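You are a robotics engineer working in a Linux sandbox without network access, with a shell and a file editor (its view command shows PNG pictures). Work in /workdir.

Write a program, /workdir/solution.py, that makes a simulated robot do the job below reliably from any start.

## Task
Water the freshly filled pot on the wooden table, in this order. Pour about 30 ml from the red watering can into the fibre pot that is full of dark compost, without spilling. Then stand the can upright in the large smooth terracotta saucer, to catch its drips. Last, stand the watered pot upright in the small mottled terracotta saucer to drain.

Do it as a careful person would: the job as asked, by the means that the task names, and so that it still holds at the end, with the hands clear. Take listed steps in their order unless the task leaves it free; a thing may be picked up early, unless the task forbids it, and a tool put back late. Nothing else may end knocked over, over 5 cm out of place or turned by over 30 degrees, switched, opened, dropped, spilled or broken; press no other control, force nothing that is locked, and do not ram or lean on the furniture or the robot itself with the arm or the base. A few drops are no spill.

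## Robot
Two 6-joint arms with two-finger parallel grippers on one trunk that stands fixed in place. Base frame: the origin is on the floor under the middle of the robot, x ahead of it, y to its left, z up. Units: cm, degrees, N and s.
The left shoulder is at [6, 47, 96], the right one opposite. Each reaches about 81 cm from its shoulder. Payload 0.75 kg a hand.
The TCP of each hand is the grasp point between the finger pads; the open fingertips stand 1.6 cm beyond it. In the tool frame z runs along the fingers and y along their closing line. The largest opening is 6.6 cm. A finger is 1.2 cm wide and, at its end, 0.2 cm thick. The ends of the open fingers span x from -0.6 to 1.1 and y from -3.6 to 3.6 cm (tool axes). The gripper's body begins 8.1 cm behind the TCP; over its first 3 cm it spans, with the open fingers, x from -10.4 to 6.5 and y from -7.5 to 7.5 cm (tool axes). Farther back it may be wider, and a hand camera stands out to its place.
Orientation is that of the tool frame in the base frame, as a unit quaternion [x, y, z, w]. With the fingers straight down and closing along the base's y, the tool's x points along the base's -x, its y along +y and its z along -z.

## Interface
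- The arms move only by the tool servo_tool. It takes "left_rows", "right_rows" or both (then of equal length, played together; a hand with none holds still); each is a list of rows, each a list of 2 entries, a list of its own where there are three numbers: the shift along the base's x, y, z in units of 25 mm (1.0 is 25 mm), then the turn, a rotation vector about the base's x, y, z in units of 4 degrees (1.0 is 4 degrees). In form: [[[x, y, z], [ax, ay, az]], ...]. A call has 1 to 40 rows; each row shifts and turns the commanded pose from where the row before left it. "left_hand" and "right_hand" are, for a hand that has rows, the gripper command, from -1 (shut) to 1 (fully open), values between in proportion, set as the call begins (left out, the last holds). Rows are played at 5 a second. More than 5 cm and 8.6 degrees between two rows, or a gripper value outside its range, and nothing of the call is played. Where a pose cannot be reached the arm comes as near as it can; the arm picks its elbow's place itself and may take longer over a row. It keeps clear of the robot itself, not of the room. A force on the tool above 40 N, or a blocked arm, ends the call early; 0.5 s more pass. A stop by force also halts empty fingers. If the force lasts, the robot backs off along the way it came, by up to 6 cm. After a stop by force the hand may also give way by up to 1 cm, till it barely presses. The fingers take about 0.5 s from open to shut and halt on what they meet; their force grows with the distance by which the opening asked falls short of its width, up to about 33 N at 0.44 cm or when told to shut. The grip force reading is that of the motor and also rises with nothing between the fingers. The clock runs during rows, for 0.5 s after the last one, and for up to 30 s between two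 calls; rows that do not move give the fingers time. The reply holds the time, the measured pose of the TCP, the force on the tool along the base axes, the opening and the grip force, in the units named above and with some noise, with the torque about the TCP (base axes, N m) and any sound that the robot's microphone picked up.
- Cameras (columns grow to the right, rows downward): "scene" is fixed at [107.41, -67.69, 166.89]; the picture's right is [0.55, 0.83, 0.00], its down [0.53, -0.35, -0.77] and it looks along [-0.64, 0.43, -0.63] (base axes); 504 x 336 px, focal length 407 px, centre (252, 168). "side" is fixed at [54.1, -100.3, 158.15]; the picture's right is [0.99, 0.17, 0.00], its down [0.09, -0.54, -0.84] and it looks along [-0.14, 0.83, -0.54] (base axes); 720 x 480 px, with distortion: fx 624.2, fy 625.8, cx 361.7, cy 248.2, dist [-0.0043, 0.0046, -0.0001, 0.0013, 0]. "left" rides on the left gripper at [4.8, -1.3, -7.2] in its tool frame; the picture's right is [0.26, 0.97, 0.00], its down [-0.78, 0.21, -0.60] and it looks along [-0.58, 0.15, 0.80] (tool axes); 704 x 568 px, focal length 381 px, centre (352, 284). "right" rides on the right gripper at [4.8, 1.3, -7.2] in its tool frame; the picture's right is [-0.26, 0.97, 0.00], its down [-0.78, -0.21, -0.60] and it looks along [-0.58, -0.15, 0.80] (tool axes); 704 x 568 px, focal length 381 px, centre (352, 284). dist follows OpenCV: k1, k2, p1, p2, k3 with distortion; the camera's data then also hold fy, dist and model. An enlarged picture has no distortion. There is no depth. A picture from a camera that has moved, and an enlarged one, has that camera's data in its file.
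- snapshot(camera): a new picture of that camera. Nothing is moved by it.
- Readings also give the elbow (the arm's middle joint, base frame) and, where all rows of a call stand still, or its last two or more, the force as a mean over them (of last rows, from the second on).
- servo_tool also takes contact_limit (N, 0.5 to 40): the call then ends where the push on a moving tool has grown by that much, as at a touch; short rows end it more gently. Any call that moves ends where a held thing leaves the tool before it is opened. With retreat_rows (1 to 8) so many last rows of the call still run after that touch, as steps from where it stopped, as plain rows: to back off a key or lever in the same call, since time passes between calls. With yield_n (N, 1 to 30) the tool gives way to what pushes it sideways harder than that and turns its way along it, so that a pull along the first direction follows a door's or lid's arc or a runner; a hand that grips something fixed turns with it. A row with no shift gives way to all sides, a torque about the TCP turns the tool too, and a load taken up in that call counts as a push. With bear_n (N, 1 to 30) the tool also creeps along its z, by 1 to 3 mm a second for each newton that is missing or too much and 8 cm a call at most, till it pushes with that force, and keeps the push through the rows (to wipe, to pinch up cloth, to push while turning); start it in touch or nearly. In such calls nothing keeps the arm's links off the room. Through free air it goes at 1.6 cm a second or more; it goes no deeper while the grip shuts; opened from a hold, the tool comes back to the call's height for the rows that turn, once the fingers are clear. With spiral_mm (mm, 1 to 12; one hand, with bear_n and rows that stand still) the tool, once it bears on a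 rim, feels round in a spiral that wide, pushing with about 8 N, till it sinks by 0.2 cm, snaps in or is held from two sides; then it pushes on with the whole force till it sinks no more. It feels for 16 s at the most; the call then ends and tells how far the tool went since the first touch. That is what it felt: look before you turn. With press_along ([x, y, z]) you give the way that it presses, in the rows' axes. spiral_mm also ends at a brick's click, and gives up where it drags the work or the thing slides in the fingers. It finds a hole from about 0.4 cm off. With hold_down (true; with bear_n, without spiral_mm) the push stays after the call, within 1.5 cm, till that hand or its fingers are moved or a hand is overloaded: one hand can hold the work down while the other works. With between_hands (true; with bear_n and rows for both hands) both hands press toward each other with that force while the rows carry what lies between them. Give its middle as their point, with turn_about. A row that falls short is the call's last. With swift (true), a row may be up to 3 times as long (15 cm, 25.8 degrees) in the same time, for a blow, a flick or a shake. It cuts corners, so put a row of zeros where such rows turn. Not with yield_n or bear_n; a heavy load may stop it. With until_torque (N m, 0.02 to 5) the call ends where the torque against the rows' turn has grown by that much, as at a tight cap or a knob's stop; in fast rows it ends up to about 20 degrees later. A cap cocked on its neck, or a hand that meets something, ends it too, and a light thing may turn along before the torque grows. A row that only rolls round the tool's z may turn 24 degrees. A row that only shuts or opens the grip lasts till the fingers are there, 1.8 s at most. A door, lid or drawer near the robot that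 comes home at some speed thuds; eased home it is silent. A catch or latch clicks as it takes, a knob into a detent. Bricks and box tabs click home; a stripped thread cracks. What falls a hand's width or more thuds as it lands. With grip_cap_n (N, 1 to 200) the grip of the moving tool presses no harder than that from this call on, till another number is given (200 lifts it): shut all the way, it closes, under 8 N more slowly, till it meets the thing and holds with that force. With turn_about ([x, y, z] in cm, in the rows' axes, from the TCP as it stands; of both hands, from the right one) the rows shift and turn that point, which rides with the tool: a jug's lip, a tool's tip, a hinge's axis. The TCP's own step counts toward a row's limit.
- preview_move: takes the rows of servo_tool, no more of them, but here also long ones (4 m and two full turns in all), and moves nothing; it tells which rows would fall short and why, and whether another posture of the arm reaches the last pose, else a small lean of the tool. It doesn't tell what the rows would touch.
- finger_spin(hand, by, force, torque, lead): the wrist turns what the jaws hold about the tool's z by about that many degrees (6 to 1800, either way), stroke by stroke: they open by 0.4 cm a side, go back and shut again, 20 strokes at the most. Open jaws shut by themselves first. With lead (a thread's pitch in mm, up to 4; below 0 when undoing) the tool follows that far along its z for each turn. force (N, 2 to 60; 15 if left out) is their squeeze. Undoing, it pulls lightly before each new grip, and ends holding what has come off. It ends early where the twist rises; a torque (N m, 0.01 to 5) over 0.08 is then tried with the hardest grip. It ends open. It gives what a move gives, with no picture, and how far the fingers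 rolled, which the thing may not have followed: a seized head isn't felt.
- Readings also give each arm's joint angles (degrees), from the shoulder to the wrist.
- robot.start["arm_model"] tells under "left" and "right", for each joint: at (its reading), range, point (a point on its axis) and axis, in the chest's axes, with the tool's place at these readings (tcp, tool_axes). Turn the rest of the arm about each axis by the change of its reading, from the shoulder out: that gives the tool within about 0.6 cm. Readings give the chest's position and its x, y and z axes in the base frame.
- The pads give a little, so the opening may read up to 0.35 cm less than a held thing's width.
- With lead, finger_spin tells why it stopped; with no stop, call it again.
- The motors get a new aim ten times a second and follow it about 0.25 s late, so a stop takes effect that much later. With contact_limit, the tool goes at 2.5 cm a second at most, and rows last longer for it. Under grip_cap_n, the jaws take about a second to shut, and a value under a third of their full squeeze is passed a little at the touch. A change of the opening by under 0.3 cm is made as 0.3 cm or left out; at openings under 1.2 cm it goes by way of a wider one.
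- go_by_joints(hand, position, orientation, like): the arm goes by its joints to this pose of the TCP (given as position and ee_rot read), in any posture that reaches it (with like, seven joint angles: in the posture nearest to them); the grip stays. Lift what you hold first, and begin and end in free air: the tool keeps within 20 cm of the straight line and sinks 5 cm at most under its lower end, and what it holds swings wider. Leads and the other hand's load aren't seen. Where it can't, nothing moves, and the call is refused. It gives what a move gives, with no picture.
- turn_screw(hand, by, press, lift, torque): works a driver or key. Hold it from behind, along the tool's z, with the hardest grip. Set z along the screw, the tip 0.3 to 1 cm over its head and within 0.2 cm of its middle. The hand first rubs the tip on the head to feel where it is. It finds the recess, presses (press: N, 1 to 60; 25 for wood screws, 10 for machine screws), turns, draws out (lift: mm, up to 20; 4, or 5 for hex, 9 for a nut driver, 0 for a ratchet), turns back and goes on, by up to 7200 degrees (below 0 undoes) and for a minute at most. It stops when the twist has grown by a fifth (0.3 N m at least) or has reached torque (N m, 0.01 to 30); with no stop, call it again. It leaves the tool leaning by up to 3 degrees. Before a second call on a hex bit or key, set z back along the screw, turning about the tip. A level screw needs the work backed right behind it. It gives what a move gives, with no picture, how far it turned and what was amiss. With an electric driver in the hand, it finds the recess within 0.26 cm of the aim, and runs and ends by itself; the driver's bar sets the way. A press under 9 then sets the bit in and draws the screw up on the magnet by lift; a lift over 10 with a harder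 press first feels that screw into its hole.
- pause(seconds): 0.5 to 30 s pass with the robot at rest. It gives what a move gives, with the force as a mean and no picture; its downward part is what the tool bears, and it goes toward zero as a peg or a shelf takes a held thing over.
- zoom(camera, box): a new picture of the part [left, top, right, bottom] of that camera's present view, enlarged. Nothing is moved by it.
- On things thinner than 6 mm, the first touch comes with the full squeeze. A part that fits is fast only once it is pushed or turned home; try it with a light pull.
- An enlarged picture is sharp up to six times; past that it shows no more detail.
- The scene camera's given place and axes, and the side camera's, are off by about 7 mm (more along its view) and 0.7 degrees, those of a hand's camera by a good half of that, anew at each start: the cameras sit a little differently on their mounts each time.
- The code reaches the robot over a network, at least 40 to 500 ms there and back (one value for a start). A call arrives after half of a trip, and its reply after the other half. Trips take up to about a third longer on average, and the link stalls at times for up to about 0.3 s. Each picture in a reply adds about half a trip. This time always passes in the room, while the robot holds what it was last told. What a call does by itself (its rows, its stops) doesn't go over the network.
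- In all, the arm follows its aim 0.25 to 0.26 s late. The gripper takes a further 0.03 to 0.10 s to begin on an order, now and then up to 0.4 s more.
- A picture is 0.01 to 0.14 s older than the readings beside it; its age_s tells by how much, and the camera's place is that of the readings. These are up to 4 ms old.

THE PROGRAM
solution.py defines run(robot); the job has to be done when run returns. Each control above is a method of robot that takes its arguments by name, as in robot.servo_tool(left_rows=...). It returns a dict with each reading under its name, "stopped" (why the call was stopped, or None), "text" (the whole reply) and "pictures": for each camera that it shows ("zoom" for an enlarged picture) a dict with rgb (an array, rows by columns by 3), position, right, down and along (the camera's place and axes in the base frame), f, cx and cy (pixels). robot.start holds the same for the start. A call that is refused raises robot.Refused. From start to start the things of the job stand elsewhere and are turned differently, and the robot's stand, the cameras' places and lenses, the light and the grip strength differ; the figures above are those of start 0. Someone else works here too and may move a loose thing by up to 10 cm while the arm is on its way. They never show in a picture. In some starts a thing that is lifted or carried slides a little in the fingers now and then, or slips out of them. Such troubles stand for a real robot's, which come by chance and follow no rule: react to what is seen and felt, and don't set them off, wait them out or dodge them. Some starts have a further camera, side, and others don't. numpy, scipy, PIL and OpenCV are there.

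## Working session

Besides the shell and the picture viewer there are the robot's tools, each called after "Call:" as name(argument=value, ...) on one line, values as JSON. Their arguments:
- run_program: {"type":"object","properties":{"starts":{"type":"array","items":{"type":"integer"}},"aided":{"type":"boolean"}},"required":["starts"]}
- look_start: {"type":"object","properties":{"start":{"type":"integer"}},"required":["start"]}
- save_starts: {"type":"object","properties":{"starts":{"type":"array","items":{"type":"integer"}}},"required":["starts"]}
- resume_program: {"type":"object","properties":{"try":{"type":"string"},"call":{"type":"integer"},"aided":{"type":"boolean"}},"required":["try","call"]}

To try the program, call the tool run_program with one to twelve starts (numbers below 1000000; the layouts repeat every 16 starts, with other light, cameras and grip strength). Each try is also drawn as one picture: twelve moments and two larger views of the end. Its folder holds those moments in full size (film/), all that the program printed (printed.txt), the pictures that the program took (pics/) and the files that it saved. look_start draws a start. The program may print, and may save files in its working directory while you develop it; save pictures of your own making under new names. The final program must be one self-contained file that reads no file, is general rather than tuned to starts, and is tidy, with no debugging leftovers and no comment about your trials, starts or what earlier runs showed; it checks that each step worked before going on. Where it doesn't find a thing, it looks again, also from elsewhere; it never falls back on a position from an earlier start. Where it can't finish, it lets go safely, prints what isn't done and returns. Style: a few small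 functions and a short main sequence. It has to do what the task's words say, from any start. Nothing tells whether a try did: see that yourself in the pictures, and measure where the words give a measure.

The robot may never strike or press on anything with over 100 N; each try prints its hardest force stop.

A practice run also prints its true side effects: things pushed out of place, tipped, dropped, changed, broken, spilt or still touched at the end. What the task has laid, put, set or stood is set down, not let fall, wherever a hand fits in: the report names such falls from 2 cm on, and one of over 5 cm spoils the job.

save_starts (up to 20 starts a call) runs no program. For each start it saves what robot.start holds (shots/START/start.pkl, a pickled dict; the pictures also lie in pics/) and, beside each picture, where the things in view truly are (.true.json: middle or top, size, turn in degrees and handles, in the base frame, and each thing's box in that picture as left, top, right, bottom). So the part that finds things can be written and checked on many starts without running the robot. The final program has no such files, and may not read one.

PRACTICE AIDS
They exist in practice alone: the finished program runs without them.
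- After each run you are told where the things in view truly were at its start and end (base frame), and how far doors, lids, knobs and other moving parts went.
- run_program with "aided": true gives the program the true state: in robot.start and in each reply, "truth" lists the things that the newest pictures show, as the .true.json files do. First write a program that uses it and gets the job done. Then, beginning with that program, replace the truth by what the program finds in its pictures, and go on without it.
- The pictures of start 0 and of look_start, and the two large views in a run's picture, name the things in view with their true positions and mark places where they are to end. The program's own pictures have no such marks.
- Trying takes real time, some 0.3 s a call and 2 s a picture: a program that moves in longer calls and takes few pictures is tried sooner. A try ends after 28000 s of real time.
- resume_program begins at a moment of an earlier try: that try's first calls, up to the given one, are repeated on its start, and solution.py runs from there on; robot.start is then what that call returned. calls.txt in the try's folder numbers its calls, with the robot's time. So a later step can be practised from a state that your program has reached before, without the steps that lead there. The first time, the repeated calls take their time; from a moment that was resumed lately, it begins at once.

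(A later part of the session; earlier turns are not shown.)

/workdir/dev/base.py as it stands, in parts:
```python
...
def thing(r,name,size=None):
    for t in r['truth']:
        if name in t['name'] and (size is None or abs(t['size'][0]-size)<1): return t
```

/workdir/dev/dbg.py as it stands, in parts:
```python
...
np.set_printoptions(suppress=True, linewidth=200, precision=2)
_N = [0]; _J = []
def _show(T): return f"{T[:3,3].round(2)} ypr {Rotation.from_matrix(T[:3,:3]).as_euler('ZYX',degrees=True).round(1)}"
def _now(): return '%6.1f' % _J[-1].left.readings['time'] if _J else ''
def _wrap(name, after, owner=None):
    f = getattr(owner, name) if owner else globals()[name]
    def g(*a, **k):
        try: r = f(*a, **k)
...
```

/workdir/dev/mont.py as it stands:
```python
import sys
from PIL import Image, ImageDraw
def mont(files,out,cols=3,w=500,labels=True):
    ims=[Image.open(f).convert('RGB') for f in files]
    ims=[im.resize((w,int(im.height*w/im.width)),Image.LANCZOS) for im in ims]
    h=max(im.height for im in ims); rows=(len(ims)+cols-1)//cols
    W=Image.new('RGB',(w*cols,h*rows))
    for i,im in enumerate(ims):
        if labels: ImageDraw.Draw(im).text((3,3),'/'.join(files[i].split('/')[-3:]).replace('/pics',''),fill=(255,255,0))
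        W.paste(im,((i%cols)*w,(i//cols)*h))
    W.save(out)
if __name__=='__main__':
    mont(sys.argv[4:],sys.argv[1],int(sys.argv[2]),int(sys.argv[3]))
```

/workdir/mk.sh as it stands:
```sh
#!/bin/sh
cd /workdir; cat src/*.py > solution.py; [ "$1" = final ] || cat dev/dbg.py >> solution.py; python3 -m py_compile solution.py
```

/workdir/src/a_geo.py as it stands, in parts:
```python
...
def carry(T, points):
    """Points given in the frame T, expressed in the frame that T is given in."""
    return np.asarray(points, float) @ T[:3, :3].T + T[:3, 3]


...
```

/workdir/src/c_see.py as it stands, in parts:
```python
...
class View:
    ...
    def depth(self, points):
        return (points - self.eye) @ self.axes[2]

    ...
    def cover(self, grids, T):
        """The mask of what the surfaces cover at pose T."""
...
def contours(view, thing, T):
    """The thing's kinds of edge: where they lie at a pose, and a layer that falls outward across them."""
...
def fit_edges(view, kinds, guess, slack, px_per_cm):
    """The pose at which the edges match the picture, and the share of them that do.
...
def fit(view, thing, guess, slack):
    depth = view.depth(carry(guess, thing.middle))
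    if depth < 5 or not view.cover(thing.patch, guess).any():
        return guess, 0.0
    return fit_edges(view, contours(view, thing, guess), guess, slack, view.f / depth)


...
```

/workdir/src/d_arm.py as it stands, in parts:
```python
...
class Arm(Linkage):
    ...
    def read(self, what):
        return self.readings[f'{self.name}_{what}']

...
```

View /workdir/my/a.png

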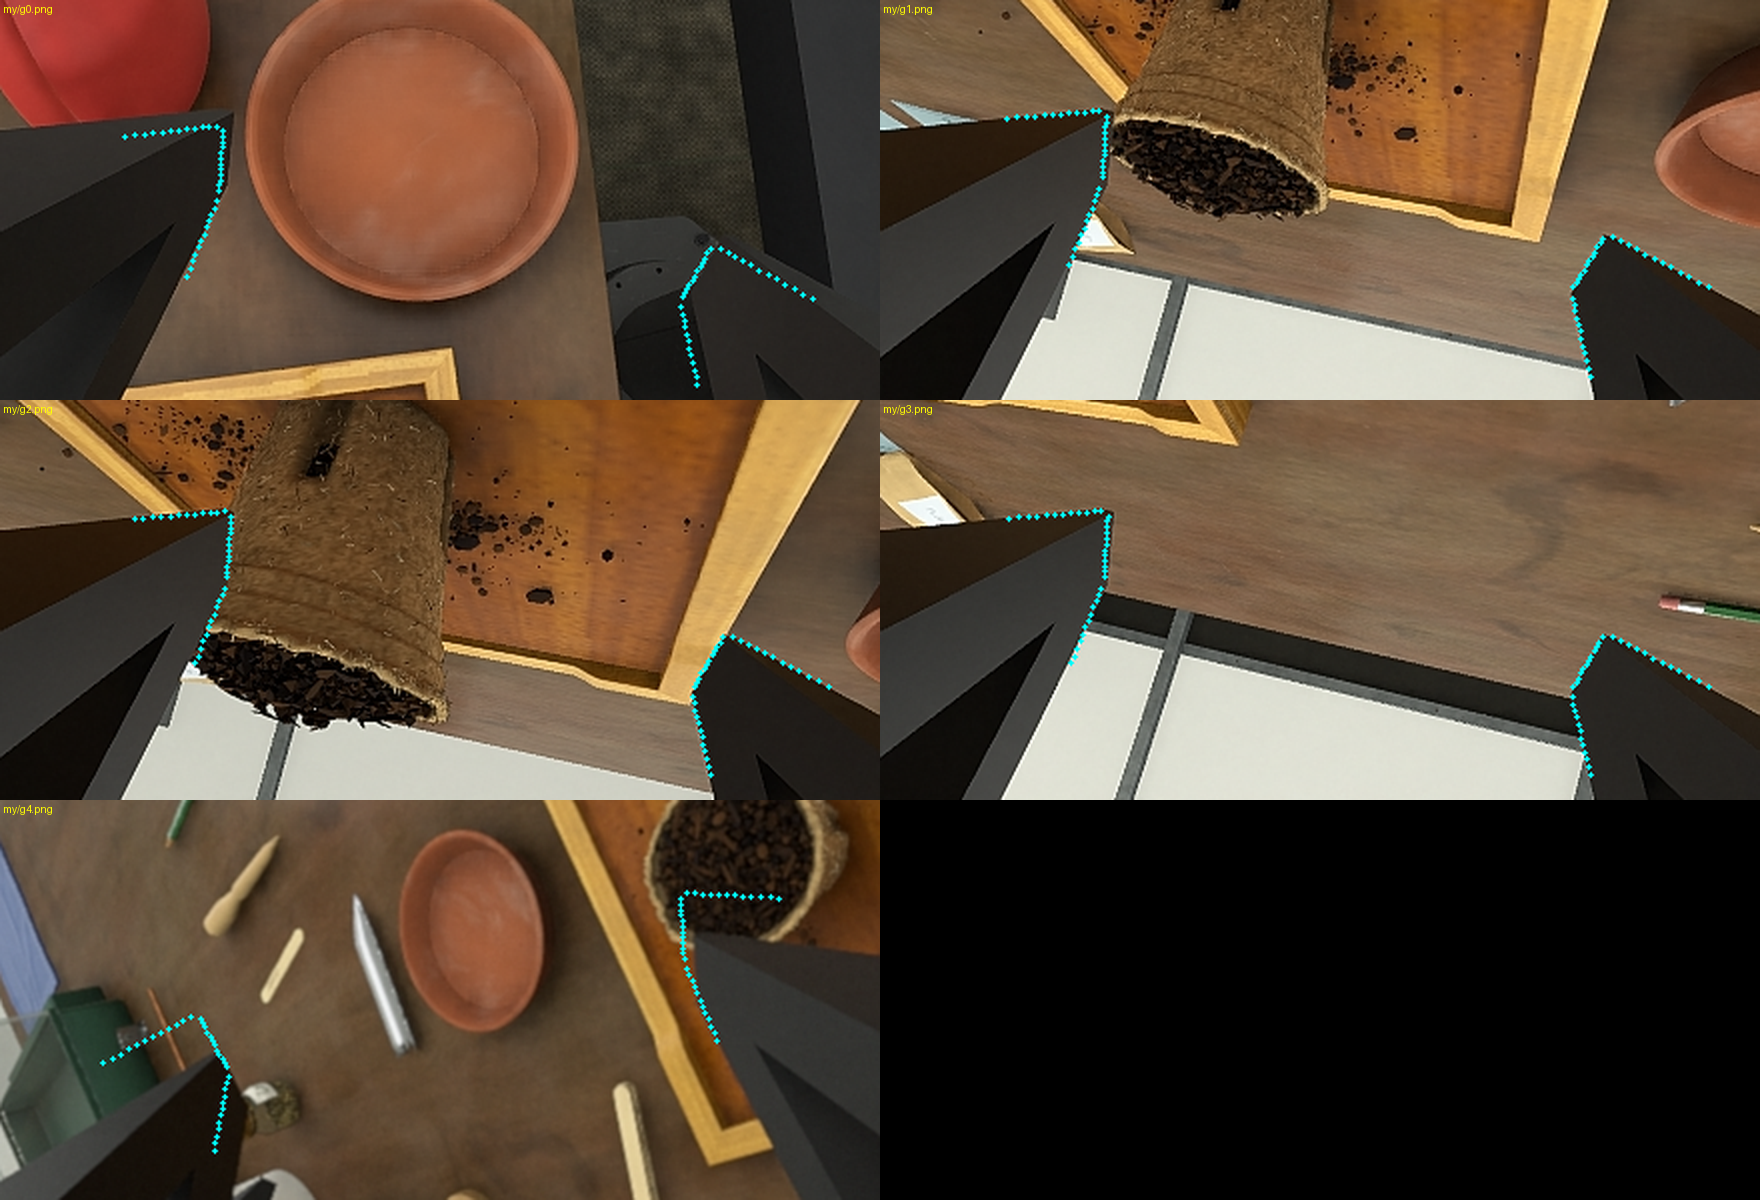

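```bash
cd /workdir; python3 dev/mont.py my/a.png 4 380 runs/018_start3/v009.jpg runs/018_start3/v010.jpg runs/018_start3/v011.jpg runs/018_start3/v012.jpg
```

```text
(no output)
```

View /workdir/my/a.png

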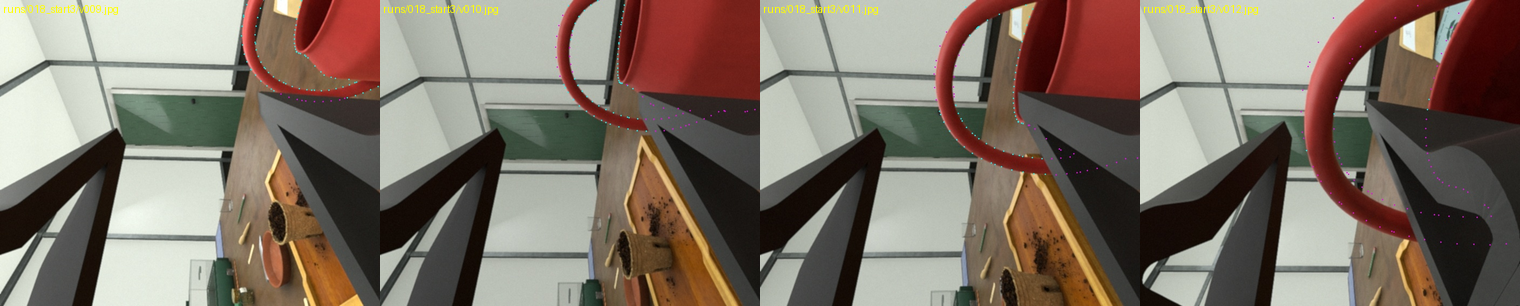

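```bash
cd /workdir; python3 - <<'E'
p='/workdir/src/c_see.py'; s=open(p).read()
s=s.replace("""    depth = view.depth(carry(guess, thing.middle))
    if depth < 5 or not view.cover(thing.patch, guess).any():
        return guess, 0.0
    return fit_edges(view, contours(view, thing, guess), guess, slack, view.f / depth)
""","""    if not view.cover(thing.patch, guess).any():
        return guess, 0.0
    px_per_cm = view.f / max(np.linalg.norm(carry(guess, thing.middle) - view.eye), 8)
    return fit_edges(view, contours(view, thing, guess), guess, slack, px_per_cm)
""")
open(p,'w').write(s)
p='/workdir/dev/dbg.py'; s=open(p).read()
s=s.replace("_N = [0]; _J = []\n","""_N = [0]; _J = []
_print = print
def print(*a, **k):
    with open('log.txt', 'a') as f: _print(*a, file=f)
    if str(a[0]).startswith(('Setback', 'Done', 'Not done')): _print(_now(), *a)
""")
open(p,'w').write(s)
E
./mk.sh
```

```text
(no output)
```

Call:
run_program(starts=[3])

```text
start 3: the program ran to its end; ended at 328 s after 274 calls; force stops 0; side effects: spilled 9 ml or g; something was spilt; picture: runs/019_start3/film.png
truly, at the start (base frame, cm): small watering can middle [62.0, -25.3, 93.3], turned 90.0 degrees; filled fibre pot middle [58.7, 5.4, 89.5], turned 136.0 degrees; plant saucer middle [46.9, -25.2, 86.4], turned 77.0 degrees; plant saucer middle [61.5, 24.6, 86.0], turned 8.0 degrees; plant mister trigger middle [47.3, -89.5, 103.0], turned to -0.0 degrees (shut 0.0, open 20.0); wooden plant label middle [47.9, 19.6, 85.7], turned 165.0 degrees; wooden plant label middle [48.0, 19.6, 85.5], turned 165.0 degrees; wooden plant label middle [47.9, 19.6, 85.3], turned 165.0 degrees; wooden plant label middle [47.9, 19.6, 85.1], turned 166.0 degrees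; plant mister middle [50.0, -88.0, 96.2], turned 30.0 degrees; wooden pot tamper middle [47.0, 35.0, 88.3], turned 90.0 degrees; bamboo tray middle [61.6, 5.4, 86.1], turned 92.0 degrees
truly, at the end (base frame, cm): small watering can middle [51.2, -26.1, 94.1], turned 167.0 degrees; filled fibre pot middle [59.2, 5.6, 89.5], turned 129.0 degrees; plant saucer middle [46.9, -25.2, 86.4], turned 77.0 degrees; plant saucer middle [61.5, 24.6, 86.0], turned 8.0 degrees; wooden pot tamper middle [47.0, 35.0, 88.3], turned 90.0 degrees; empty fibre pot middle [47.5, 45.0, 87.9], turned 150.0 degrees; kitchen roll middle [51.0, 61.0, 96.5], turned 90.0 degrees; wooden plant label middle [47.9, 19.6, 85.7], turned 165.0 degrees; wooden plant label middle [48.0, 19.6, 85.5], turned 165.0 degrees; wooden plant label middle [47.9, 19.6, 85.3], turned 165.0 degrees; wooden plant label middle [47.9, 19.6, 85.1], turned 166.0 degrees; lid middle [61.5, 52.5, 90.6], turned 90.0 degrees; jar of coriander seed middle [61.5, 52.5, 87.9], turned 90.0 degrees; steel seed scoop middle [65.5, 33.5, 85.4], turned -5.0 degrees
truly, parts that move: plant mister trigger turns from 0 (shut) to 20 (open) degrees: -0 at the start, -0 to -0 on the way, -0 at the end
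  80.5 Setback: the spout does not come to rest over the pot.
 113.7 Setback: the waterline does not show.
 268.7 Setback: the filled pot does not show where it should.
 277.8 Setback: the small saucer does not show where it should.
 290.2 Setback: the filled pot does not show where it should.
 296.8 Setback: the small saucer does not show where it should.
 303.1 Setback: the filled pot does not show where it should.
 328.3 Not done, as the filled pot does not show where it should: standing the pot in the small saucer.
```

```bash
cd /workdir; cat runs/019_start3/log.txt | cut -c1-190 | head -120
```

```text
   0.0 find filled pot [58.1   4.67] 0 [0.79, 0.0]
   0.0 find watering can [ 61.4  -21.64] -90 [0.99, 0.66, 0.46]
   3.6 plan_grasp [-2.9  0.  15.8] ypr [  0. -16. -90.] q [  51.   12.  115.   64.  -60. -152.]
  12.2   see#9 waterin [ 61.76 -23.5   84.68] ypr [-93.3   0.2  -0.6] [0.18, 0.96, 0.96] off 1.9 d 16
  15.5   see#10 waterin [ 61.56 -23.61  84.95] ypr [-91.9  -0.6  -2.4] [0.94, 0.94, 0.97] off 0.4 d 15
  18.7   see#11 waterin [ 61.61 -22.89  84.95] ypr [-93.6   0.6  -2.5] [0.97, 0.97, 0.97] off 0.7 d 11
  25.4   see#12 waterin [ 61.76 -22.51  84.89] ypr [-92.8   1.2  -1.4] [0.98, 0.98, 0.98] off 0.4 d 7
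  33.6   see#13 waterin [ 61.42 -23.21  90.07] ypr [-91.5  -1.1  -3.2] [0.81, 0.82, 0.84] off 0.8 d 6
  33.6 pick width 0.66 force 33.4 tool in thing [-2.55  0.4  15.83] ypr [ -2.1 -13.4 -89.5] bias [ 0.    0.   -0.11] ypr [-0.   1.2 -1.4] mount [ 0.17 -0.02  0.63] 1.00
  33.6 find filled pot [58.47  5.75] 0 [0.25, 0.0, 0.7, 0.17, 0.0]
  52.4 watch [-36.  15.  57.  -1.  69. 159.] eye [-2. 12. 26.]
  52.4   see#21 waterin [37.97  7.03 90.71] ypr [-1.5 14.4  1.6] [0.98, 0.98, 0.98] off 1.9 d 38
  52.4   see#21 filled  [59.08  6.68 87.38] ypr [-6.4 -0.1  1.4] [0.48, 0.69, 0.71] off 2.4 d 39
  52.4 gauge V 233.8 up [-0.02  0.08  1.  ] lip [-1.02 -1.53 12.48] tilt 16.7
  56.9 bring err [ 0.2   0.03  0.13  0.14 -0.34 -0.05] width 0.59
  56.9   see#22 waterin [37.07  7.88 92.46] ypr [-5.  23.3 -4.5] [0.95, 0.95, 0.95] off 0.3 d 36
  56.9   see#22 filled  [58.99  6.76 87.79] ypr [-15.3  -1.1   1.2] [0.73, 0.68, 0.73] off 0.4 d 38
  56.9 gauge V 154.9 up [ 0.15 -0.01  0.99] lip [-2.52  0.29 10.38] tilt 15.3
  62.6 bring err [-0.17 -0.18 -0.42 -0.06  0.46  0.06] width 0.53
  62.6   see#23 waterin [37.51  7.89 95.51] ypr [-6.6 36.7 -1.3] [0.98, 0.98, 0.98] off 0.3 d 33
  62.6   see#23 filled  [59.    6.8  87.82] ypr [-20.1  -0.1   2. ] [0.65, 0.68, 0.72] off 0.0 d 38
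  62.6 gauge V 205.4 up [-0.03  0.05  1.  ] lip [ 0.61 -1.47  8.6 ] tilt 38.6
  66.2 bring err [ 0.04 -0.09 -0.04 -0.08  0.02 -0.1 ] width 0.53
  66.2   see#24 waterin [36.3   8.94 92.54] ypr [-5.8 24.9 -1.8] [0.98, 0.98, 0.98] off 0.4 d 36
  66.2   see#24 filled  [59.13  6.7  87.4 ] ypr [-23.2  -1.    2.4] [0.82, 0.8, 0.78] off 0.5 d 39
  66.2 gauge V 209.4 up [0.05 0.02 1.  ] lip [-2.31  0.16 10.5 ] tilt 22.0
  71.1 bring err [-0.1  -0.19  0.15 -0.01  0.1   0.46] width 0.45
  71.1   see#25 waterin [37.05  8.25 93.43] ypr [-7.  28.9 -2.4] [0.99, 0.99, 0.99] off 0.3 d 35
  71.1   see#25 filled  [59.12  6.71 87.49] ypr [-27.7  -0.4   2.5] [0.76, 0.77, 0.8] off 0.1 d 39
  71.1 gauge V 226.5 up [ 0.   -0.03  1.  ] lip [-0.69 -0.29  9.9 ] tilt 28.7
  75.9 bring err [ 0.22  0.05  0.26  0.04 -0.19 -0.31] width 0.45
  75.9   see#26 waterin [36.91  8.78 92.58] ypr [-5.  26.3  1.9] [0.99, 0.99, 0.99] off 0.3 d 35
  75.9   see#26 filled  [59.15  6.66 87.32] ypr [-31.2  -0.3   2.6] [0.76, 0.75, 0.77] off 0.2 d 39
  75.9 gauge V 212.8 up [-0.01  0.    1.  ] lip [-0.91 -0.31 10.18] tilt 27.2
  80.5 bring err [ 0.02 -0.22 -0.   -0.43  0.13 -0.27] width 0.45
Setback: the spout does not come to rest over the pot.
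  90.8 find filled pot [58.2   5.17] 0 [0.66, 0.12, 0.0]
 103.5 watch [-38.  24.  48.   5.  74. 146.] eye [ 3. 11. 24.]
 103.5   see#31 waterin [37.86  5.27 90.74] ypr [-4.  13.2  1.5] [0.95, 0.3, 0.92] off 1.5 d 35
 103.5   see#31 filled  [59.08  6.43 87.08] ypr [-5.2 -0.7  2.2] [0.62, 0.76, 0.77] off 2.4 d 35
 103.5 gauge V 202.7 up [-0.01  0.03  1.  ] lip [-1.34 -3.36 13.21] tilt 14.0
 109.2 bring err [-0.01  0.16  0.03  0.1  -0.06 -0.16] width 0.45
 109.2   see#32 waterin [36.75  8.43 92.81] ypr [-6.6 25.5 -2.5] [0.98, 0.98, 0.98] off 0.1 d 32
 109.2   see#32 filled  [59.05  6.46 87.19] ypr [-9.3 -0.7  2.1] [0.72, 0.71, 0.73] off 0.1 d 35
 109.2 gauge V 190.4 up [0.01 0.06 1.  ] lip [-1.26 -0.67 10.8 ] tilt 25.1
 113.7 bring err [0.06 0.02 0.03 0.25 0.1  0.15] width 0.45
 113.7   see#33 waterin [36.73  8.97 92.3 ] ypr [-7.3 27.8 -3.9] [0.93, 0.92, 0.93] off 0.1 d 32
 113.7   see#33 filled  [59.08  6.44 87.15] ypr [-11.2  -1.    2.1] [0.76, 0.77, 0.79] off 0.0 d 35
 113.7 gauge FAILS the waterline does not show
Setback: the waterline does not show.
 123.5 find filled pot [58.23  5.25] 0 [0.65, 0.15, 0.0]
 137.0 watch [-43.  21.  39.  11.  88. 137.] eye [-5. 12. 27.]
 137.0   see#38 waterin [37.68  5.26 90.37] ypr [-3.2 14.1  0.9] [0.98, 0.98, 0.98] off 1.5 d 40
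 137.0   see#38 filled  [59.16  6.61 87.41] ypr [-6.6 -0.4  1.8] [0.36, 0.71, 0.73] off 2.6 d 40
 137.0 gauge V 227.8 up [-0.03 -0.05  1.  ] lip [-1.26 -2.15 12.46] tilt 15.8
 140.4 bring err [-0.09  0.08  0.21  0.24  0.22  0.14] width 0.45
 140.4   see#39 waterin [36.5   7.8  92.31] ypr [-2.9 24.5  2.6] [1.0, 1.0, 1.0] off 0.1 d 38
 140.4   see#39 filled  [59.16  6.67 87.55] ypr [-17.6  -0.9   2.6] [0.75, 0.7, 0.68] off 0.2 d 40
 140.4 gauge V 232.9 up [ 0.01 -0.06  1.  ] lip [-1.74 -0.05 10.32] tilt 23.5
 145.1 bring err [-0.07  0.07 -0.1   0.31  0.1   0.19] width 0.45
 145.1   see#40 waterin [36.91  8.07 92.52] ypr [-2.3 26.6  3.7] [1.0, 1.0, 1.0] off 0.1 d 37
 145.1   see#40 filled  [59.2   6.75 87.61] ypr [-24.5  -1.3   3.4] [0.76, 0.77, 0.74] off 0.1 d 40
 145.1 gauge V 208.1 up [-0.01  0.02  1.  ] lip [-0.94 -0.71  9.68] tilt 27.5
 149.8 bring err [-0.17 -0.02 -0.05  0.14  0.32 -0.05] width 0.45
 149.8   see#41 waterin [36.79  8.36 92.39] ypr [-4.6 25.7 -1. ] [0.93, 0.93, 0.93] off 0.2 d 37
 149.8   see#41 filled  [59.25  6.72 87.51] ypr [-31.   -0.8   3.3] [0.76, 0.76, 0.77] off 0.1 d 40
 149.8 gauge V 235.7 up [ 0.   -0.07  1.  ] lip [-1.33  0.77  9.98] tilt 25.8
 154.5 bring err [-0.1   0.1   0.08  0.53 -0.13  0.38] width 0.45
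 154.5   see#42 waterin [36.76  8.13 92.25] ypr [-1.6 26.1  4.5] [0.99, 0.99, 0.99] off 0.2 d 37
 154.5   see#42 filled  [59.22  6.82 87.67] ypr [-41.2  -0.1   4. ] [0.73, 0.72, 0.77] off 0.2 d 40
 154.5 gauge V 225.8 up [-0.01 -0.04  1.  ] lip [-1.12 -0.04  9.58] tilt 26.8
 154.5   see#43 waterin [36.75  8.15 92.27] ypr [-1.6 26.1  4.5] [0.99, 0.99, 0.99] off 0.0 d 37
 154.5   see#43 filled  [59.19  6.82 87.75] ypr [-47.7  -0.    3.9] [0.75, 0.75, 0.8] off 0.1 d 40
 154.5 gauge V 224.1 up [-0.01 -0.04  1.  ] lip [-1.1  -0.03  9.52] tilt 26.8
 154.5   see#44 waterin [36.75  8.16 92.27] ypr [-1.5 26.1  4.5] [0.99, 0.99, 0.99] off 0.0 d 37
 154.5   see#44 filled  [59.2   6.79 87.71] ypr [-54.8   0.3   3.7] [0.74, 0.74, 0.76] off 0.0 d 40
 154.5 gauge V 224.9 up [-0.01 -0.04  1.  ] lip [-1.11  0.01  9.56] tilt 26.8
 161.5 burst V 224.5 head 0.85 s 1.77 poured~ 13.0
 161.5   see#45 waterin [36.75  7.97 92.33] ypr [-2.1 25.3  2.8] [1.0, 1.0, 1.0] off 0.1 d 37
 161.5   see#45 filled  [59.13  6.73 87.68] ypr [-59.2   0.7   3.1] [0.71, 0.68, 0.68] off 0.1 d 40
 161.5 gauge V 223.3 up [-0.01 -0.04  1.  ] lip [-1.11  0.11  9.96] tilt 25.9
 161.5   see#46 waterin [36.74  7.97 92.33] ypr [-2.1 25.3  2.7] [1.0, 1.0, 1.0] off 0.0 d 37
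 161.5   see#46 filled  [59.11  6.76 87.72] ypr [-65.3   1.1   2.9] [0.74, 0.72, 0.72] off 0.1 d 40
 161.5 gauge V 222.9 up [-0.01 -0.04  1.  ] lip [-1.09  0.1   9.92] tilt 25.9
 168.1 burst V 223.1 head 1.2 s 1.77 poured~ 14.3
 168.1   see#47 waterin [36.77  7.8  92.29] ypr [-2.  25.4  2.7] [1.0, 1.0, 1.0] off 0.0 d 37
 168.1   see#47 filled  [59.16  6.76 87.62] ypr [-73.6   1.8   2.9] [0.73, 0.71, 0.72] off 0.1 d 40
 168.1 gauge V 221.3 up [-0.01 -0.04  1.  ] lip [-1.09 -0.    9.96] tilt 26.0
 168.1   see#48 waterin [36.76  7.8  92.3 ] ypr [-2.  25.4  2.7] [1.0, 1.0, 1.0] off 0.0 d 37
 168.1   see#48 filled  [59.16  6.75 87.57] ypr [-82.2   2.3   2.5] [0.71, 0.7, 0.73] off 0.0 d 40
 168.1 gauge V 221.0 up [-0.01 -0.04  1.  ] lip [-1.1   0.   10.01] tilt 26.0
 174.8 burst V 221.2 head 1.5499999999999998 s 1.77 poured~ 16.3
 174.8   see#49 waterin [36.65  7.8  92.29] ypr [-1.7 25.6  2.8] [1.0, 1.0, 1.0] off 0.1 d 37
 174.8   see#49 filled  [59.16  6.67 87.57] ypr [-92.8   2.3   1.6] [0.74, 0.76, 0.76] off 0.1 d 40
 174.8 gauge V 208.7 up [-0.01 -0.04  1.  ] lip [-1.19  0.15  9.91] tilt 26.3
 174.8   see#50 waterin [36.65  7.8  92.3 ] ypr [-1.7 25.6  2.8] [1.0, 1.0, 1.0] off 0.0 d 37
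 174.8   see#50 filled  [59.16  6.69 87.62] ypr [-103.     2.7    1.4] [0.71, 0.7, 0.73] off 0.1 d 40
 174.8 gauge V 209.5 up [-0.01 -0.04  1.  ] lip [-1.2   0.12  9.87] tilt 26.3
 181.4 burst V 209.1 head 1.5499999999999998 s 1.93 poured~ 28.4
 181.4   see#51 waterin [36.55  7.78 92.38] ypr [-1.5 25.8  2.8] [1.0, 1.0, 1.0] off 0.0 d 37
 181.4   see#51 filled  [59.16  6.73 87.66] ypr [-111.     3.2    1.2] [0.71, 0.71, 0.72] off 0.1 d 40
 181.4 gauge V 199.7 up [-0.01 -0.04  1.  ] lip [-1.27  0.15  9.85] tilt 26.5
 181.4   see#52 waterin [36.54  7.78 92.38] ypr [-1.5 25.8  2.8] [1.0, 1.0, 1.0] off 0.0 d 37
 181.4   see#52 filled  [59.16  6.69 87.63] ypr [-119.4    3.     0.9] [0.7, 0.7, 0.74] off 0.0 d 40
 181.4 gauge V 200.1 up [-0.01 -0.04  1.  ] lip [-1.29  0.19  9.87] tilt 26.5
 187.0 burst V 199.9 head 1.5499999999999998 s 0.98 poured~ 30.0
 187.0   see#53 waterin [36.53  7.64 92.28] ypr [-1.1 26.1  3. ] [1.0, 1.0, 1.0] off 0.1 d 37
 187.0   see#53 filled  [59.19  6.71 87.6 ] ypr [-129.8    3.5    0.2] [0.75, 0.76, 0.74] off 0.1 d 40
 187.0 gauge V 194.9 up [-0.01 -0.04  1.  ] lip [-1.29  0.14  9.7 ] tilt 26.8
 187.0   see#54 waterin [36.53  7.64 92.3 ] ypr [-1.  26.1  3. ] [1.0, 1.0, 1.0] off 0.0 d 37
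 187.0   see#54 filled  [59.19  6.71 87.65] ypr [-140.1    3.4   -0.4] [0.75, 0.71, 0.77] off 0.1 d 40
 187.0 gauge V 194.3 up [-0.01 -0.04  1.  ] lip [-1.29  0.14  9.65] tilt 26.8
 199.8 find large saucer [ 46.42 -25.65] 0 [0.78, 0.0]
 199.8 plan_seat [ 46.42 -25.65  86.12] ypr [-12.3   0.    0. ] q [  5.   8. 120. -78. -74. -52.]
 210.3 watch [-41.  20.  81. -72.  37. -81.] eye [-10.  28.  27.]
 210.3   see#58 waterin [ 45.62 -26.5   87.97] ypr [-15.4  -0.6   1.2] [1.0, 0.99, 0.99] off 2.1 d 41
 210.3   see#58 large s [ 46.68 -25.    84.29] ypr [-0.4 -1.4  0.6] [0.84, 0.84, 0.84] off 2.1 d 44
 210.3 aim load in target [-0.54 -1.67  3.71] ypr [0.  0.6 0.3]
 214.1 bring err [0.02 0.01 0.07 0.33 0.08 0.15] width 0.45
 214.1   see#59 waterin [ 46.51 -24.95  89.47] ypr [-15.4  -1.1   1.3] [0.99, 0.99, 0.99] off 0.1 d 39
```

```bash
cd /workdir; cat runs/019_start3/log.txt | cut -c1-190 | tail -n +121; python3 dev/mont.py my/a.png 3 560 runs/019_start3/v013.jpg runs/019_start3/v021.jpg runs/019_start3/v022.jpg runs/019_start3/v033.jpg runs/019_start3/v044.jpg runs/019_start3/v059.jpg
```

```text
 214.1   see#59 large s [ 46.66 -25.04  84.29] ypr [-1.2 -1.5 -0.1] [0.9, 0.9, 0.9] off 0.0 d 43
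 214.1 aim load in target [-0.04  0.06  5.18] ypr [0.  0.4 1. ]
 216.1 bring err [-0.18  0.06  0.01  0.42  0.33  0.14] width 0.45
 216.1   see#60 waterin [ 46.35 -24.98  86.39] ypr [-15.   -1.1   0.9] [0.98, 0.98, 0.98] off 0.1 d 42
 216.1   see#60 large s [ 46.63 -25.05  84.4 ] ypr [-1.9 -0.8 -1.3] [0.87, 0.89, 0.86] off 0.1 d 43
 216.1 aim load in target [-0.26 -0.04  2.  ] ypr [0. 0. 2.]
 228.2 set_down [ 47.21 -24.27  87.24] ypr [-11.3   1.   -4.1]
 228.2   see#61 large s [ 46.73 -25.06  84.24] ypr [-2.6 -1.9  0. ] [0.89, 0.89, 0.85] off 0.2 d 43
 228.2   see#61 waterin [ 46.71 -25.03  84.95] ypr [-14.7  -1.3   2.2] [1.0, 1.0, 1.0] off 0.6 d 43
 240.8 find filled pot [58.17  5.05] 0 [0.67, 0.0]
 240.8 plan_grasp [-0.4  0.   3.1] ypr [180.  48. 180.] q [-57.  30.  64.  44.  63. -70.]
 243.8   see#65 filled  [59.22  5.36 87.49] ypr [ 1.9 -2.5  2. ] [0.3, 0.69, 0.7] off 1.5 d 22
 246.2   see#66 filled  [59.46  5.07 87.06] ypr [ 6.1 -0.7  1.2] [0.74, 0.71, 0.65] off 0.6 d 19
 250.7   see#67 filled  [59.17  5.14 87.12] ypr [ 9.7 -1.7  1.3] [0.69, 0.71, 0.7] off 0.3 d 14
 258.1   see#68 filled  [58.97  5.12 87.01] ypr [14.6 -2.1  1.2] [0.61, 0.6, 0.64] off 0.2 d 9
 268.7   see#69 filled  [59.23  5.18 90.5 ] ypr [18.5  1.9  1.2] [0.37, 0.38, 0.43] off 0.3 d 9
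 268.7 pick FAILS the filled pot does not show where it should
Setback: the filled pot does not show where it should.
 274.1 find small saucer [61.1  25.43] 0 [0.64]
 274.1 plan_seat [61.1  25.43 85.84] ypr [-0.4  0.   0. ] q [-31.  18. 107.  67.  22. -81.]
 277.8   see#72 filled  [55.1  25.79 90.3 ] ypr [3.3 2.8 0.3] [0.44, 0.4, 0.47] off 0.3 d 9
 277.8   see#72 small s [61.72 23.97 85.27] ypr [ 7.5 -2.3  1.6] [0.28, 0.57, 0.52] off 1.6 d 16
Setback: the small saucer does not show where it should.
 283.3 find small saucer [60.82 24.24] 0 [0.95]
 283.3 plan_seat [60.82 24.24 85.84] ypr [14.6  0.   0. ] q [-38.  24.  97.  62.  41. -90.]
 285.2   see#75 filled  [55.19 23.53 90.51] ypr [19.2  3.  -0.3] [0.51, 0.47, 0.51] off 0.2 d 9
 285.2   see#75 small s [61.82 24.   85.58] ypr [ 5.7 -2.4  2.5] [0.56, 0.6, 0.58] off 1.0 d 16
 285.2 aim load in target [-6.16  1.91  5.18] ypr [-0.2  5.8 -2.2]
 290.2 bring err [ 0.09  0.11 -0.05 -0.02 -0.15  0.22] width 4.3
 290.2   see#76 filled  [62.06 23.59 89.56] ypr [20.8 -4.1  1.6] [0.41, 0.48, 0.44] off 0.8 d 9
Setback: the filled pot does not show where it should.
 294.9 find small saucer [60.8  24.07] 0 [0.94]
 294.9 plan_seat [60.8  24.07 85.84] ypr [14.7  0.   0. ] q [-39.  24.  97.  62.  42. -90.]
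 296.8   see#79 filled  [55.12 23.3  90.49] ypr [19.5  2.7  0.5] [0.48, 0.42, 0.48] off 0.3 d 9
 296.8   see#79 small s [61.87 24.01 85.57] ypr [ 4.4 -2.5  2.5] [0.57, 0.57, 0.49] off 1.0 d 16
Setback: the small saucer does not show where it should.
 301.2 find small saucer [60.84 24.3 ] 0 [0.98]
 301.2 plan_seat [60.84 24.3  85.84] ypr [14.7  0.   0. ] q [-38.  24.  97.  62.  41. -90.]
 303.1   see#82 filled  [54.95 23.18 90.41] ypr [19.1  2.5  0.9] [0.46, 0.47, 0.43] off 0.2 d 9
Setback: the filled pot does not show where it should.
 324.4 set_down [58.97  5.12 87.01] ypr [14.6 -2.1  1.2]
Not done, as the filled pot does not show where it should: standing the pot in the small saucer.
 328.3 cpu 26 views 83
```

View /workdir/my/a.png

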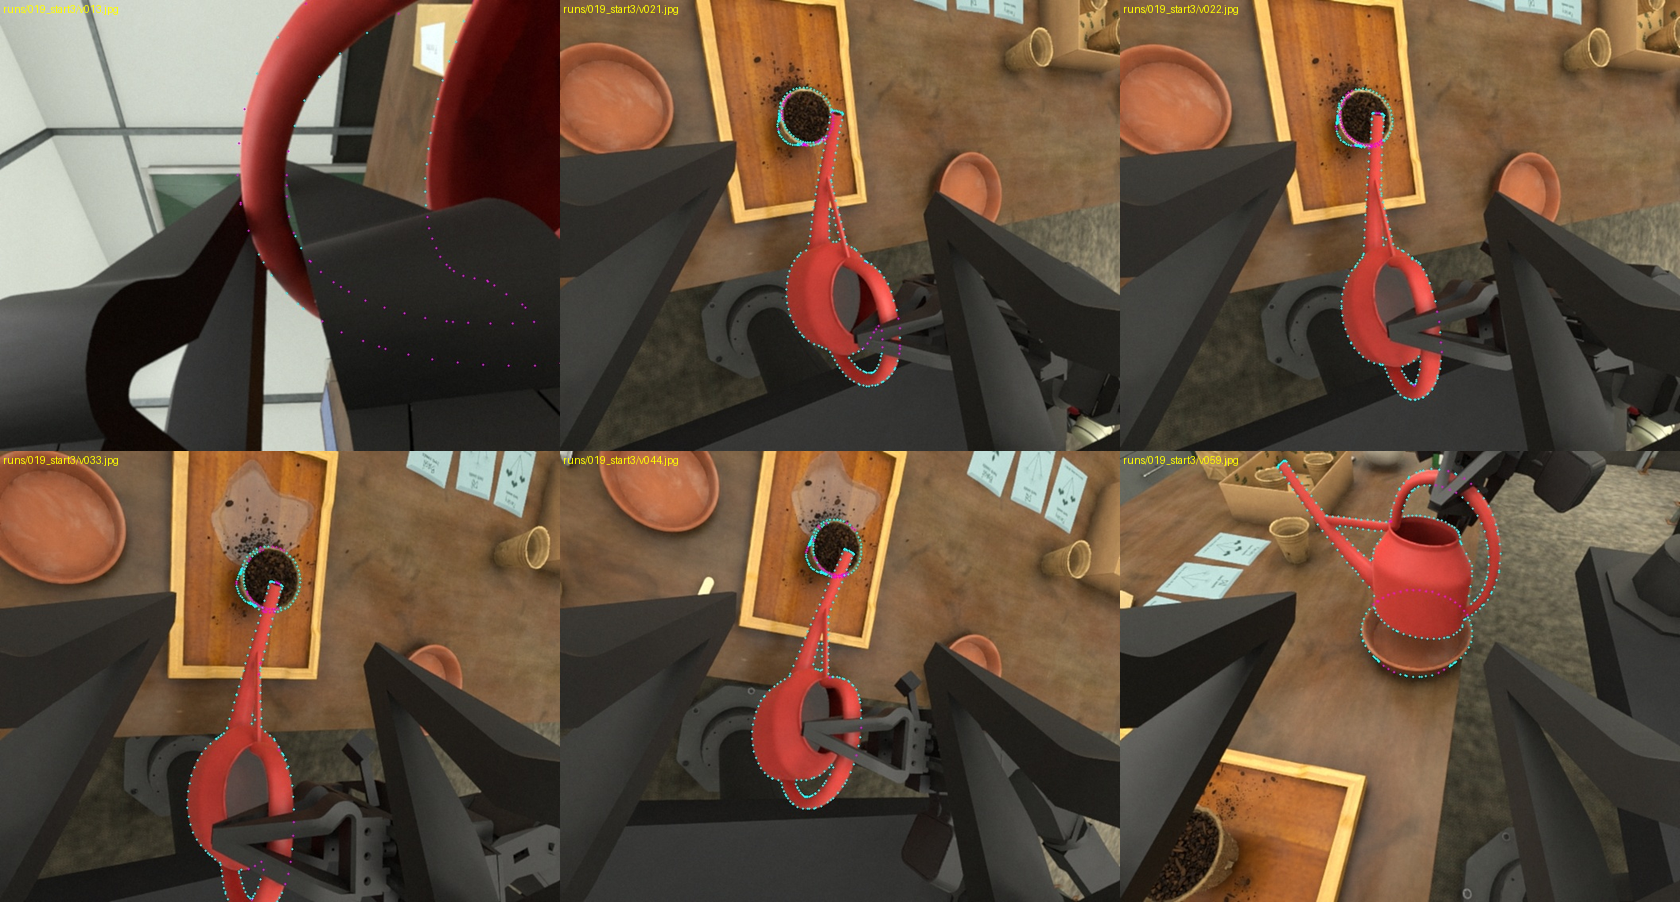

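```bash
cd /workdir; python3 dev/mont.py my/a.png 3 560 runs/019_start3/v065.jpg runs/019_start3/v067.jpg runs/019_start3/v068.jpg runs/019_start3/v069.jpg runs/019_start3/v075.jpg runs/019_start3/v076.jpg
```

```text
(no output)
```

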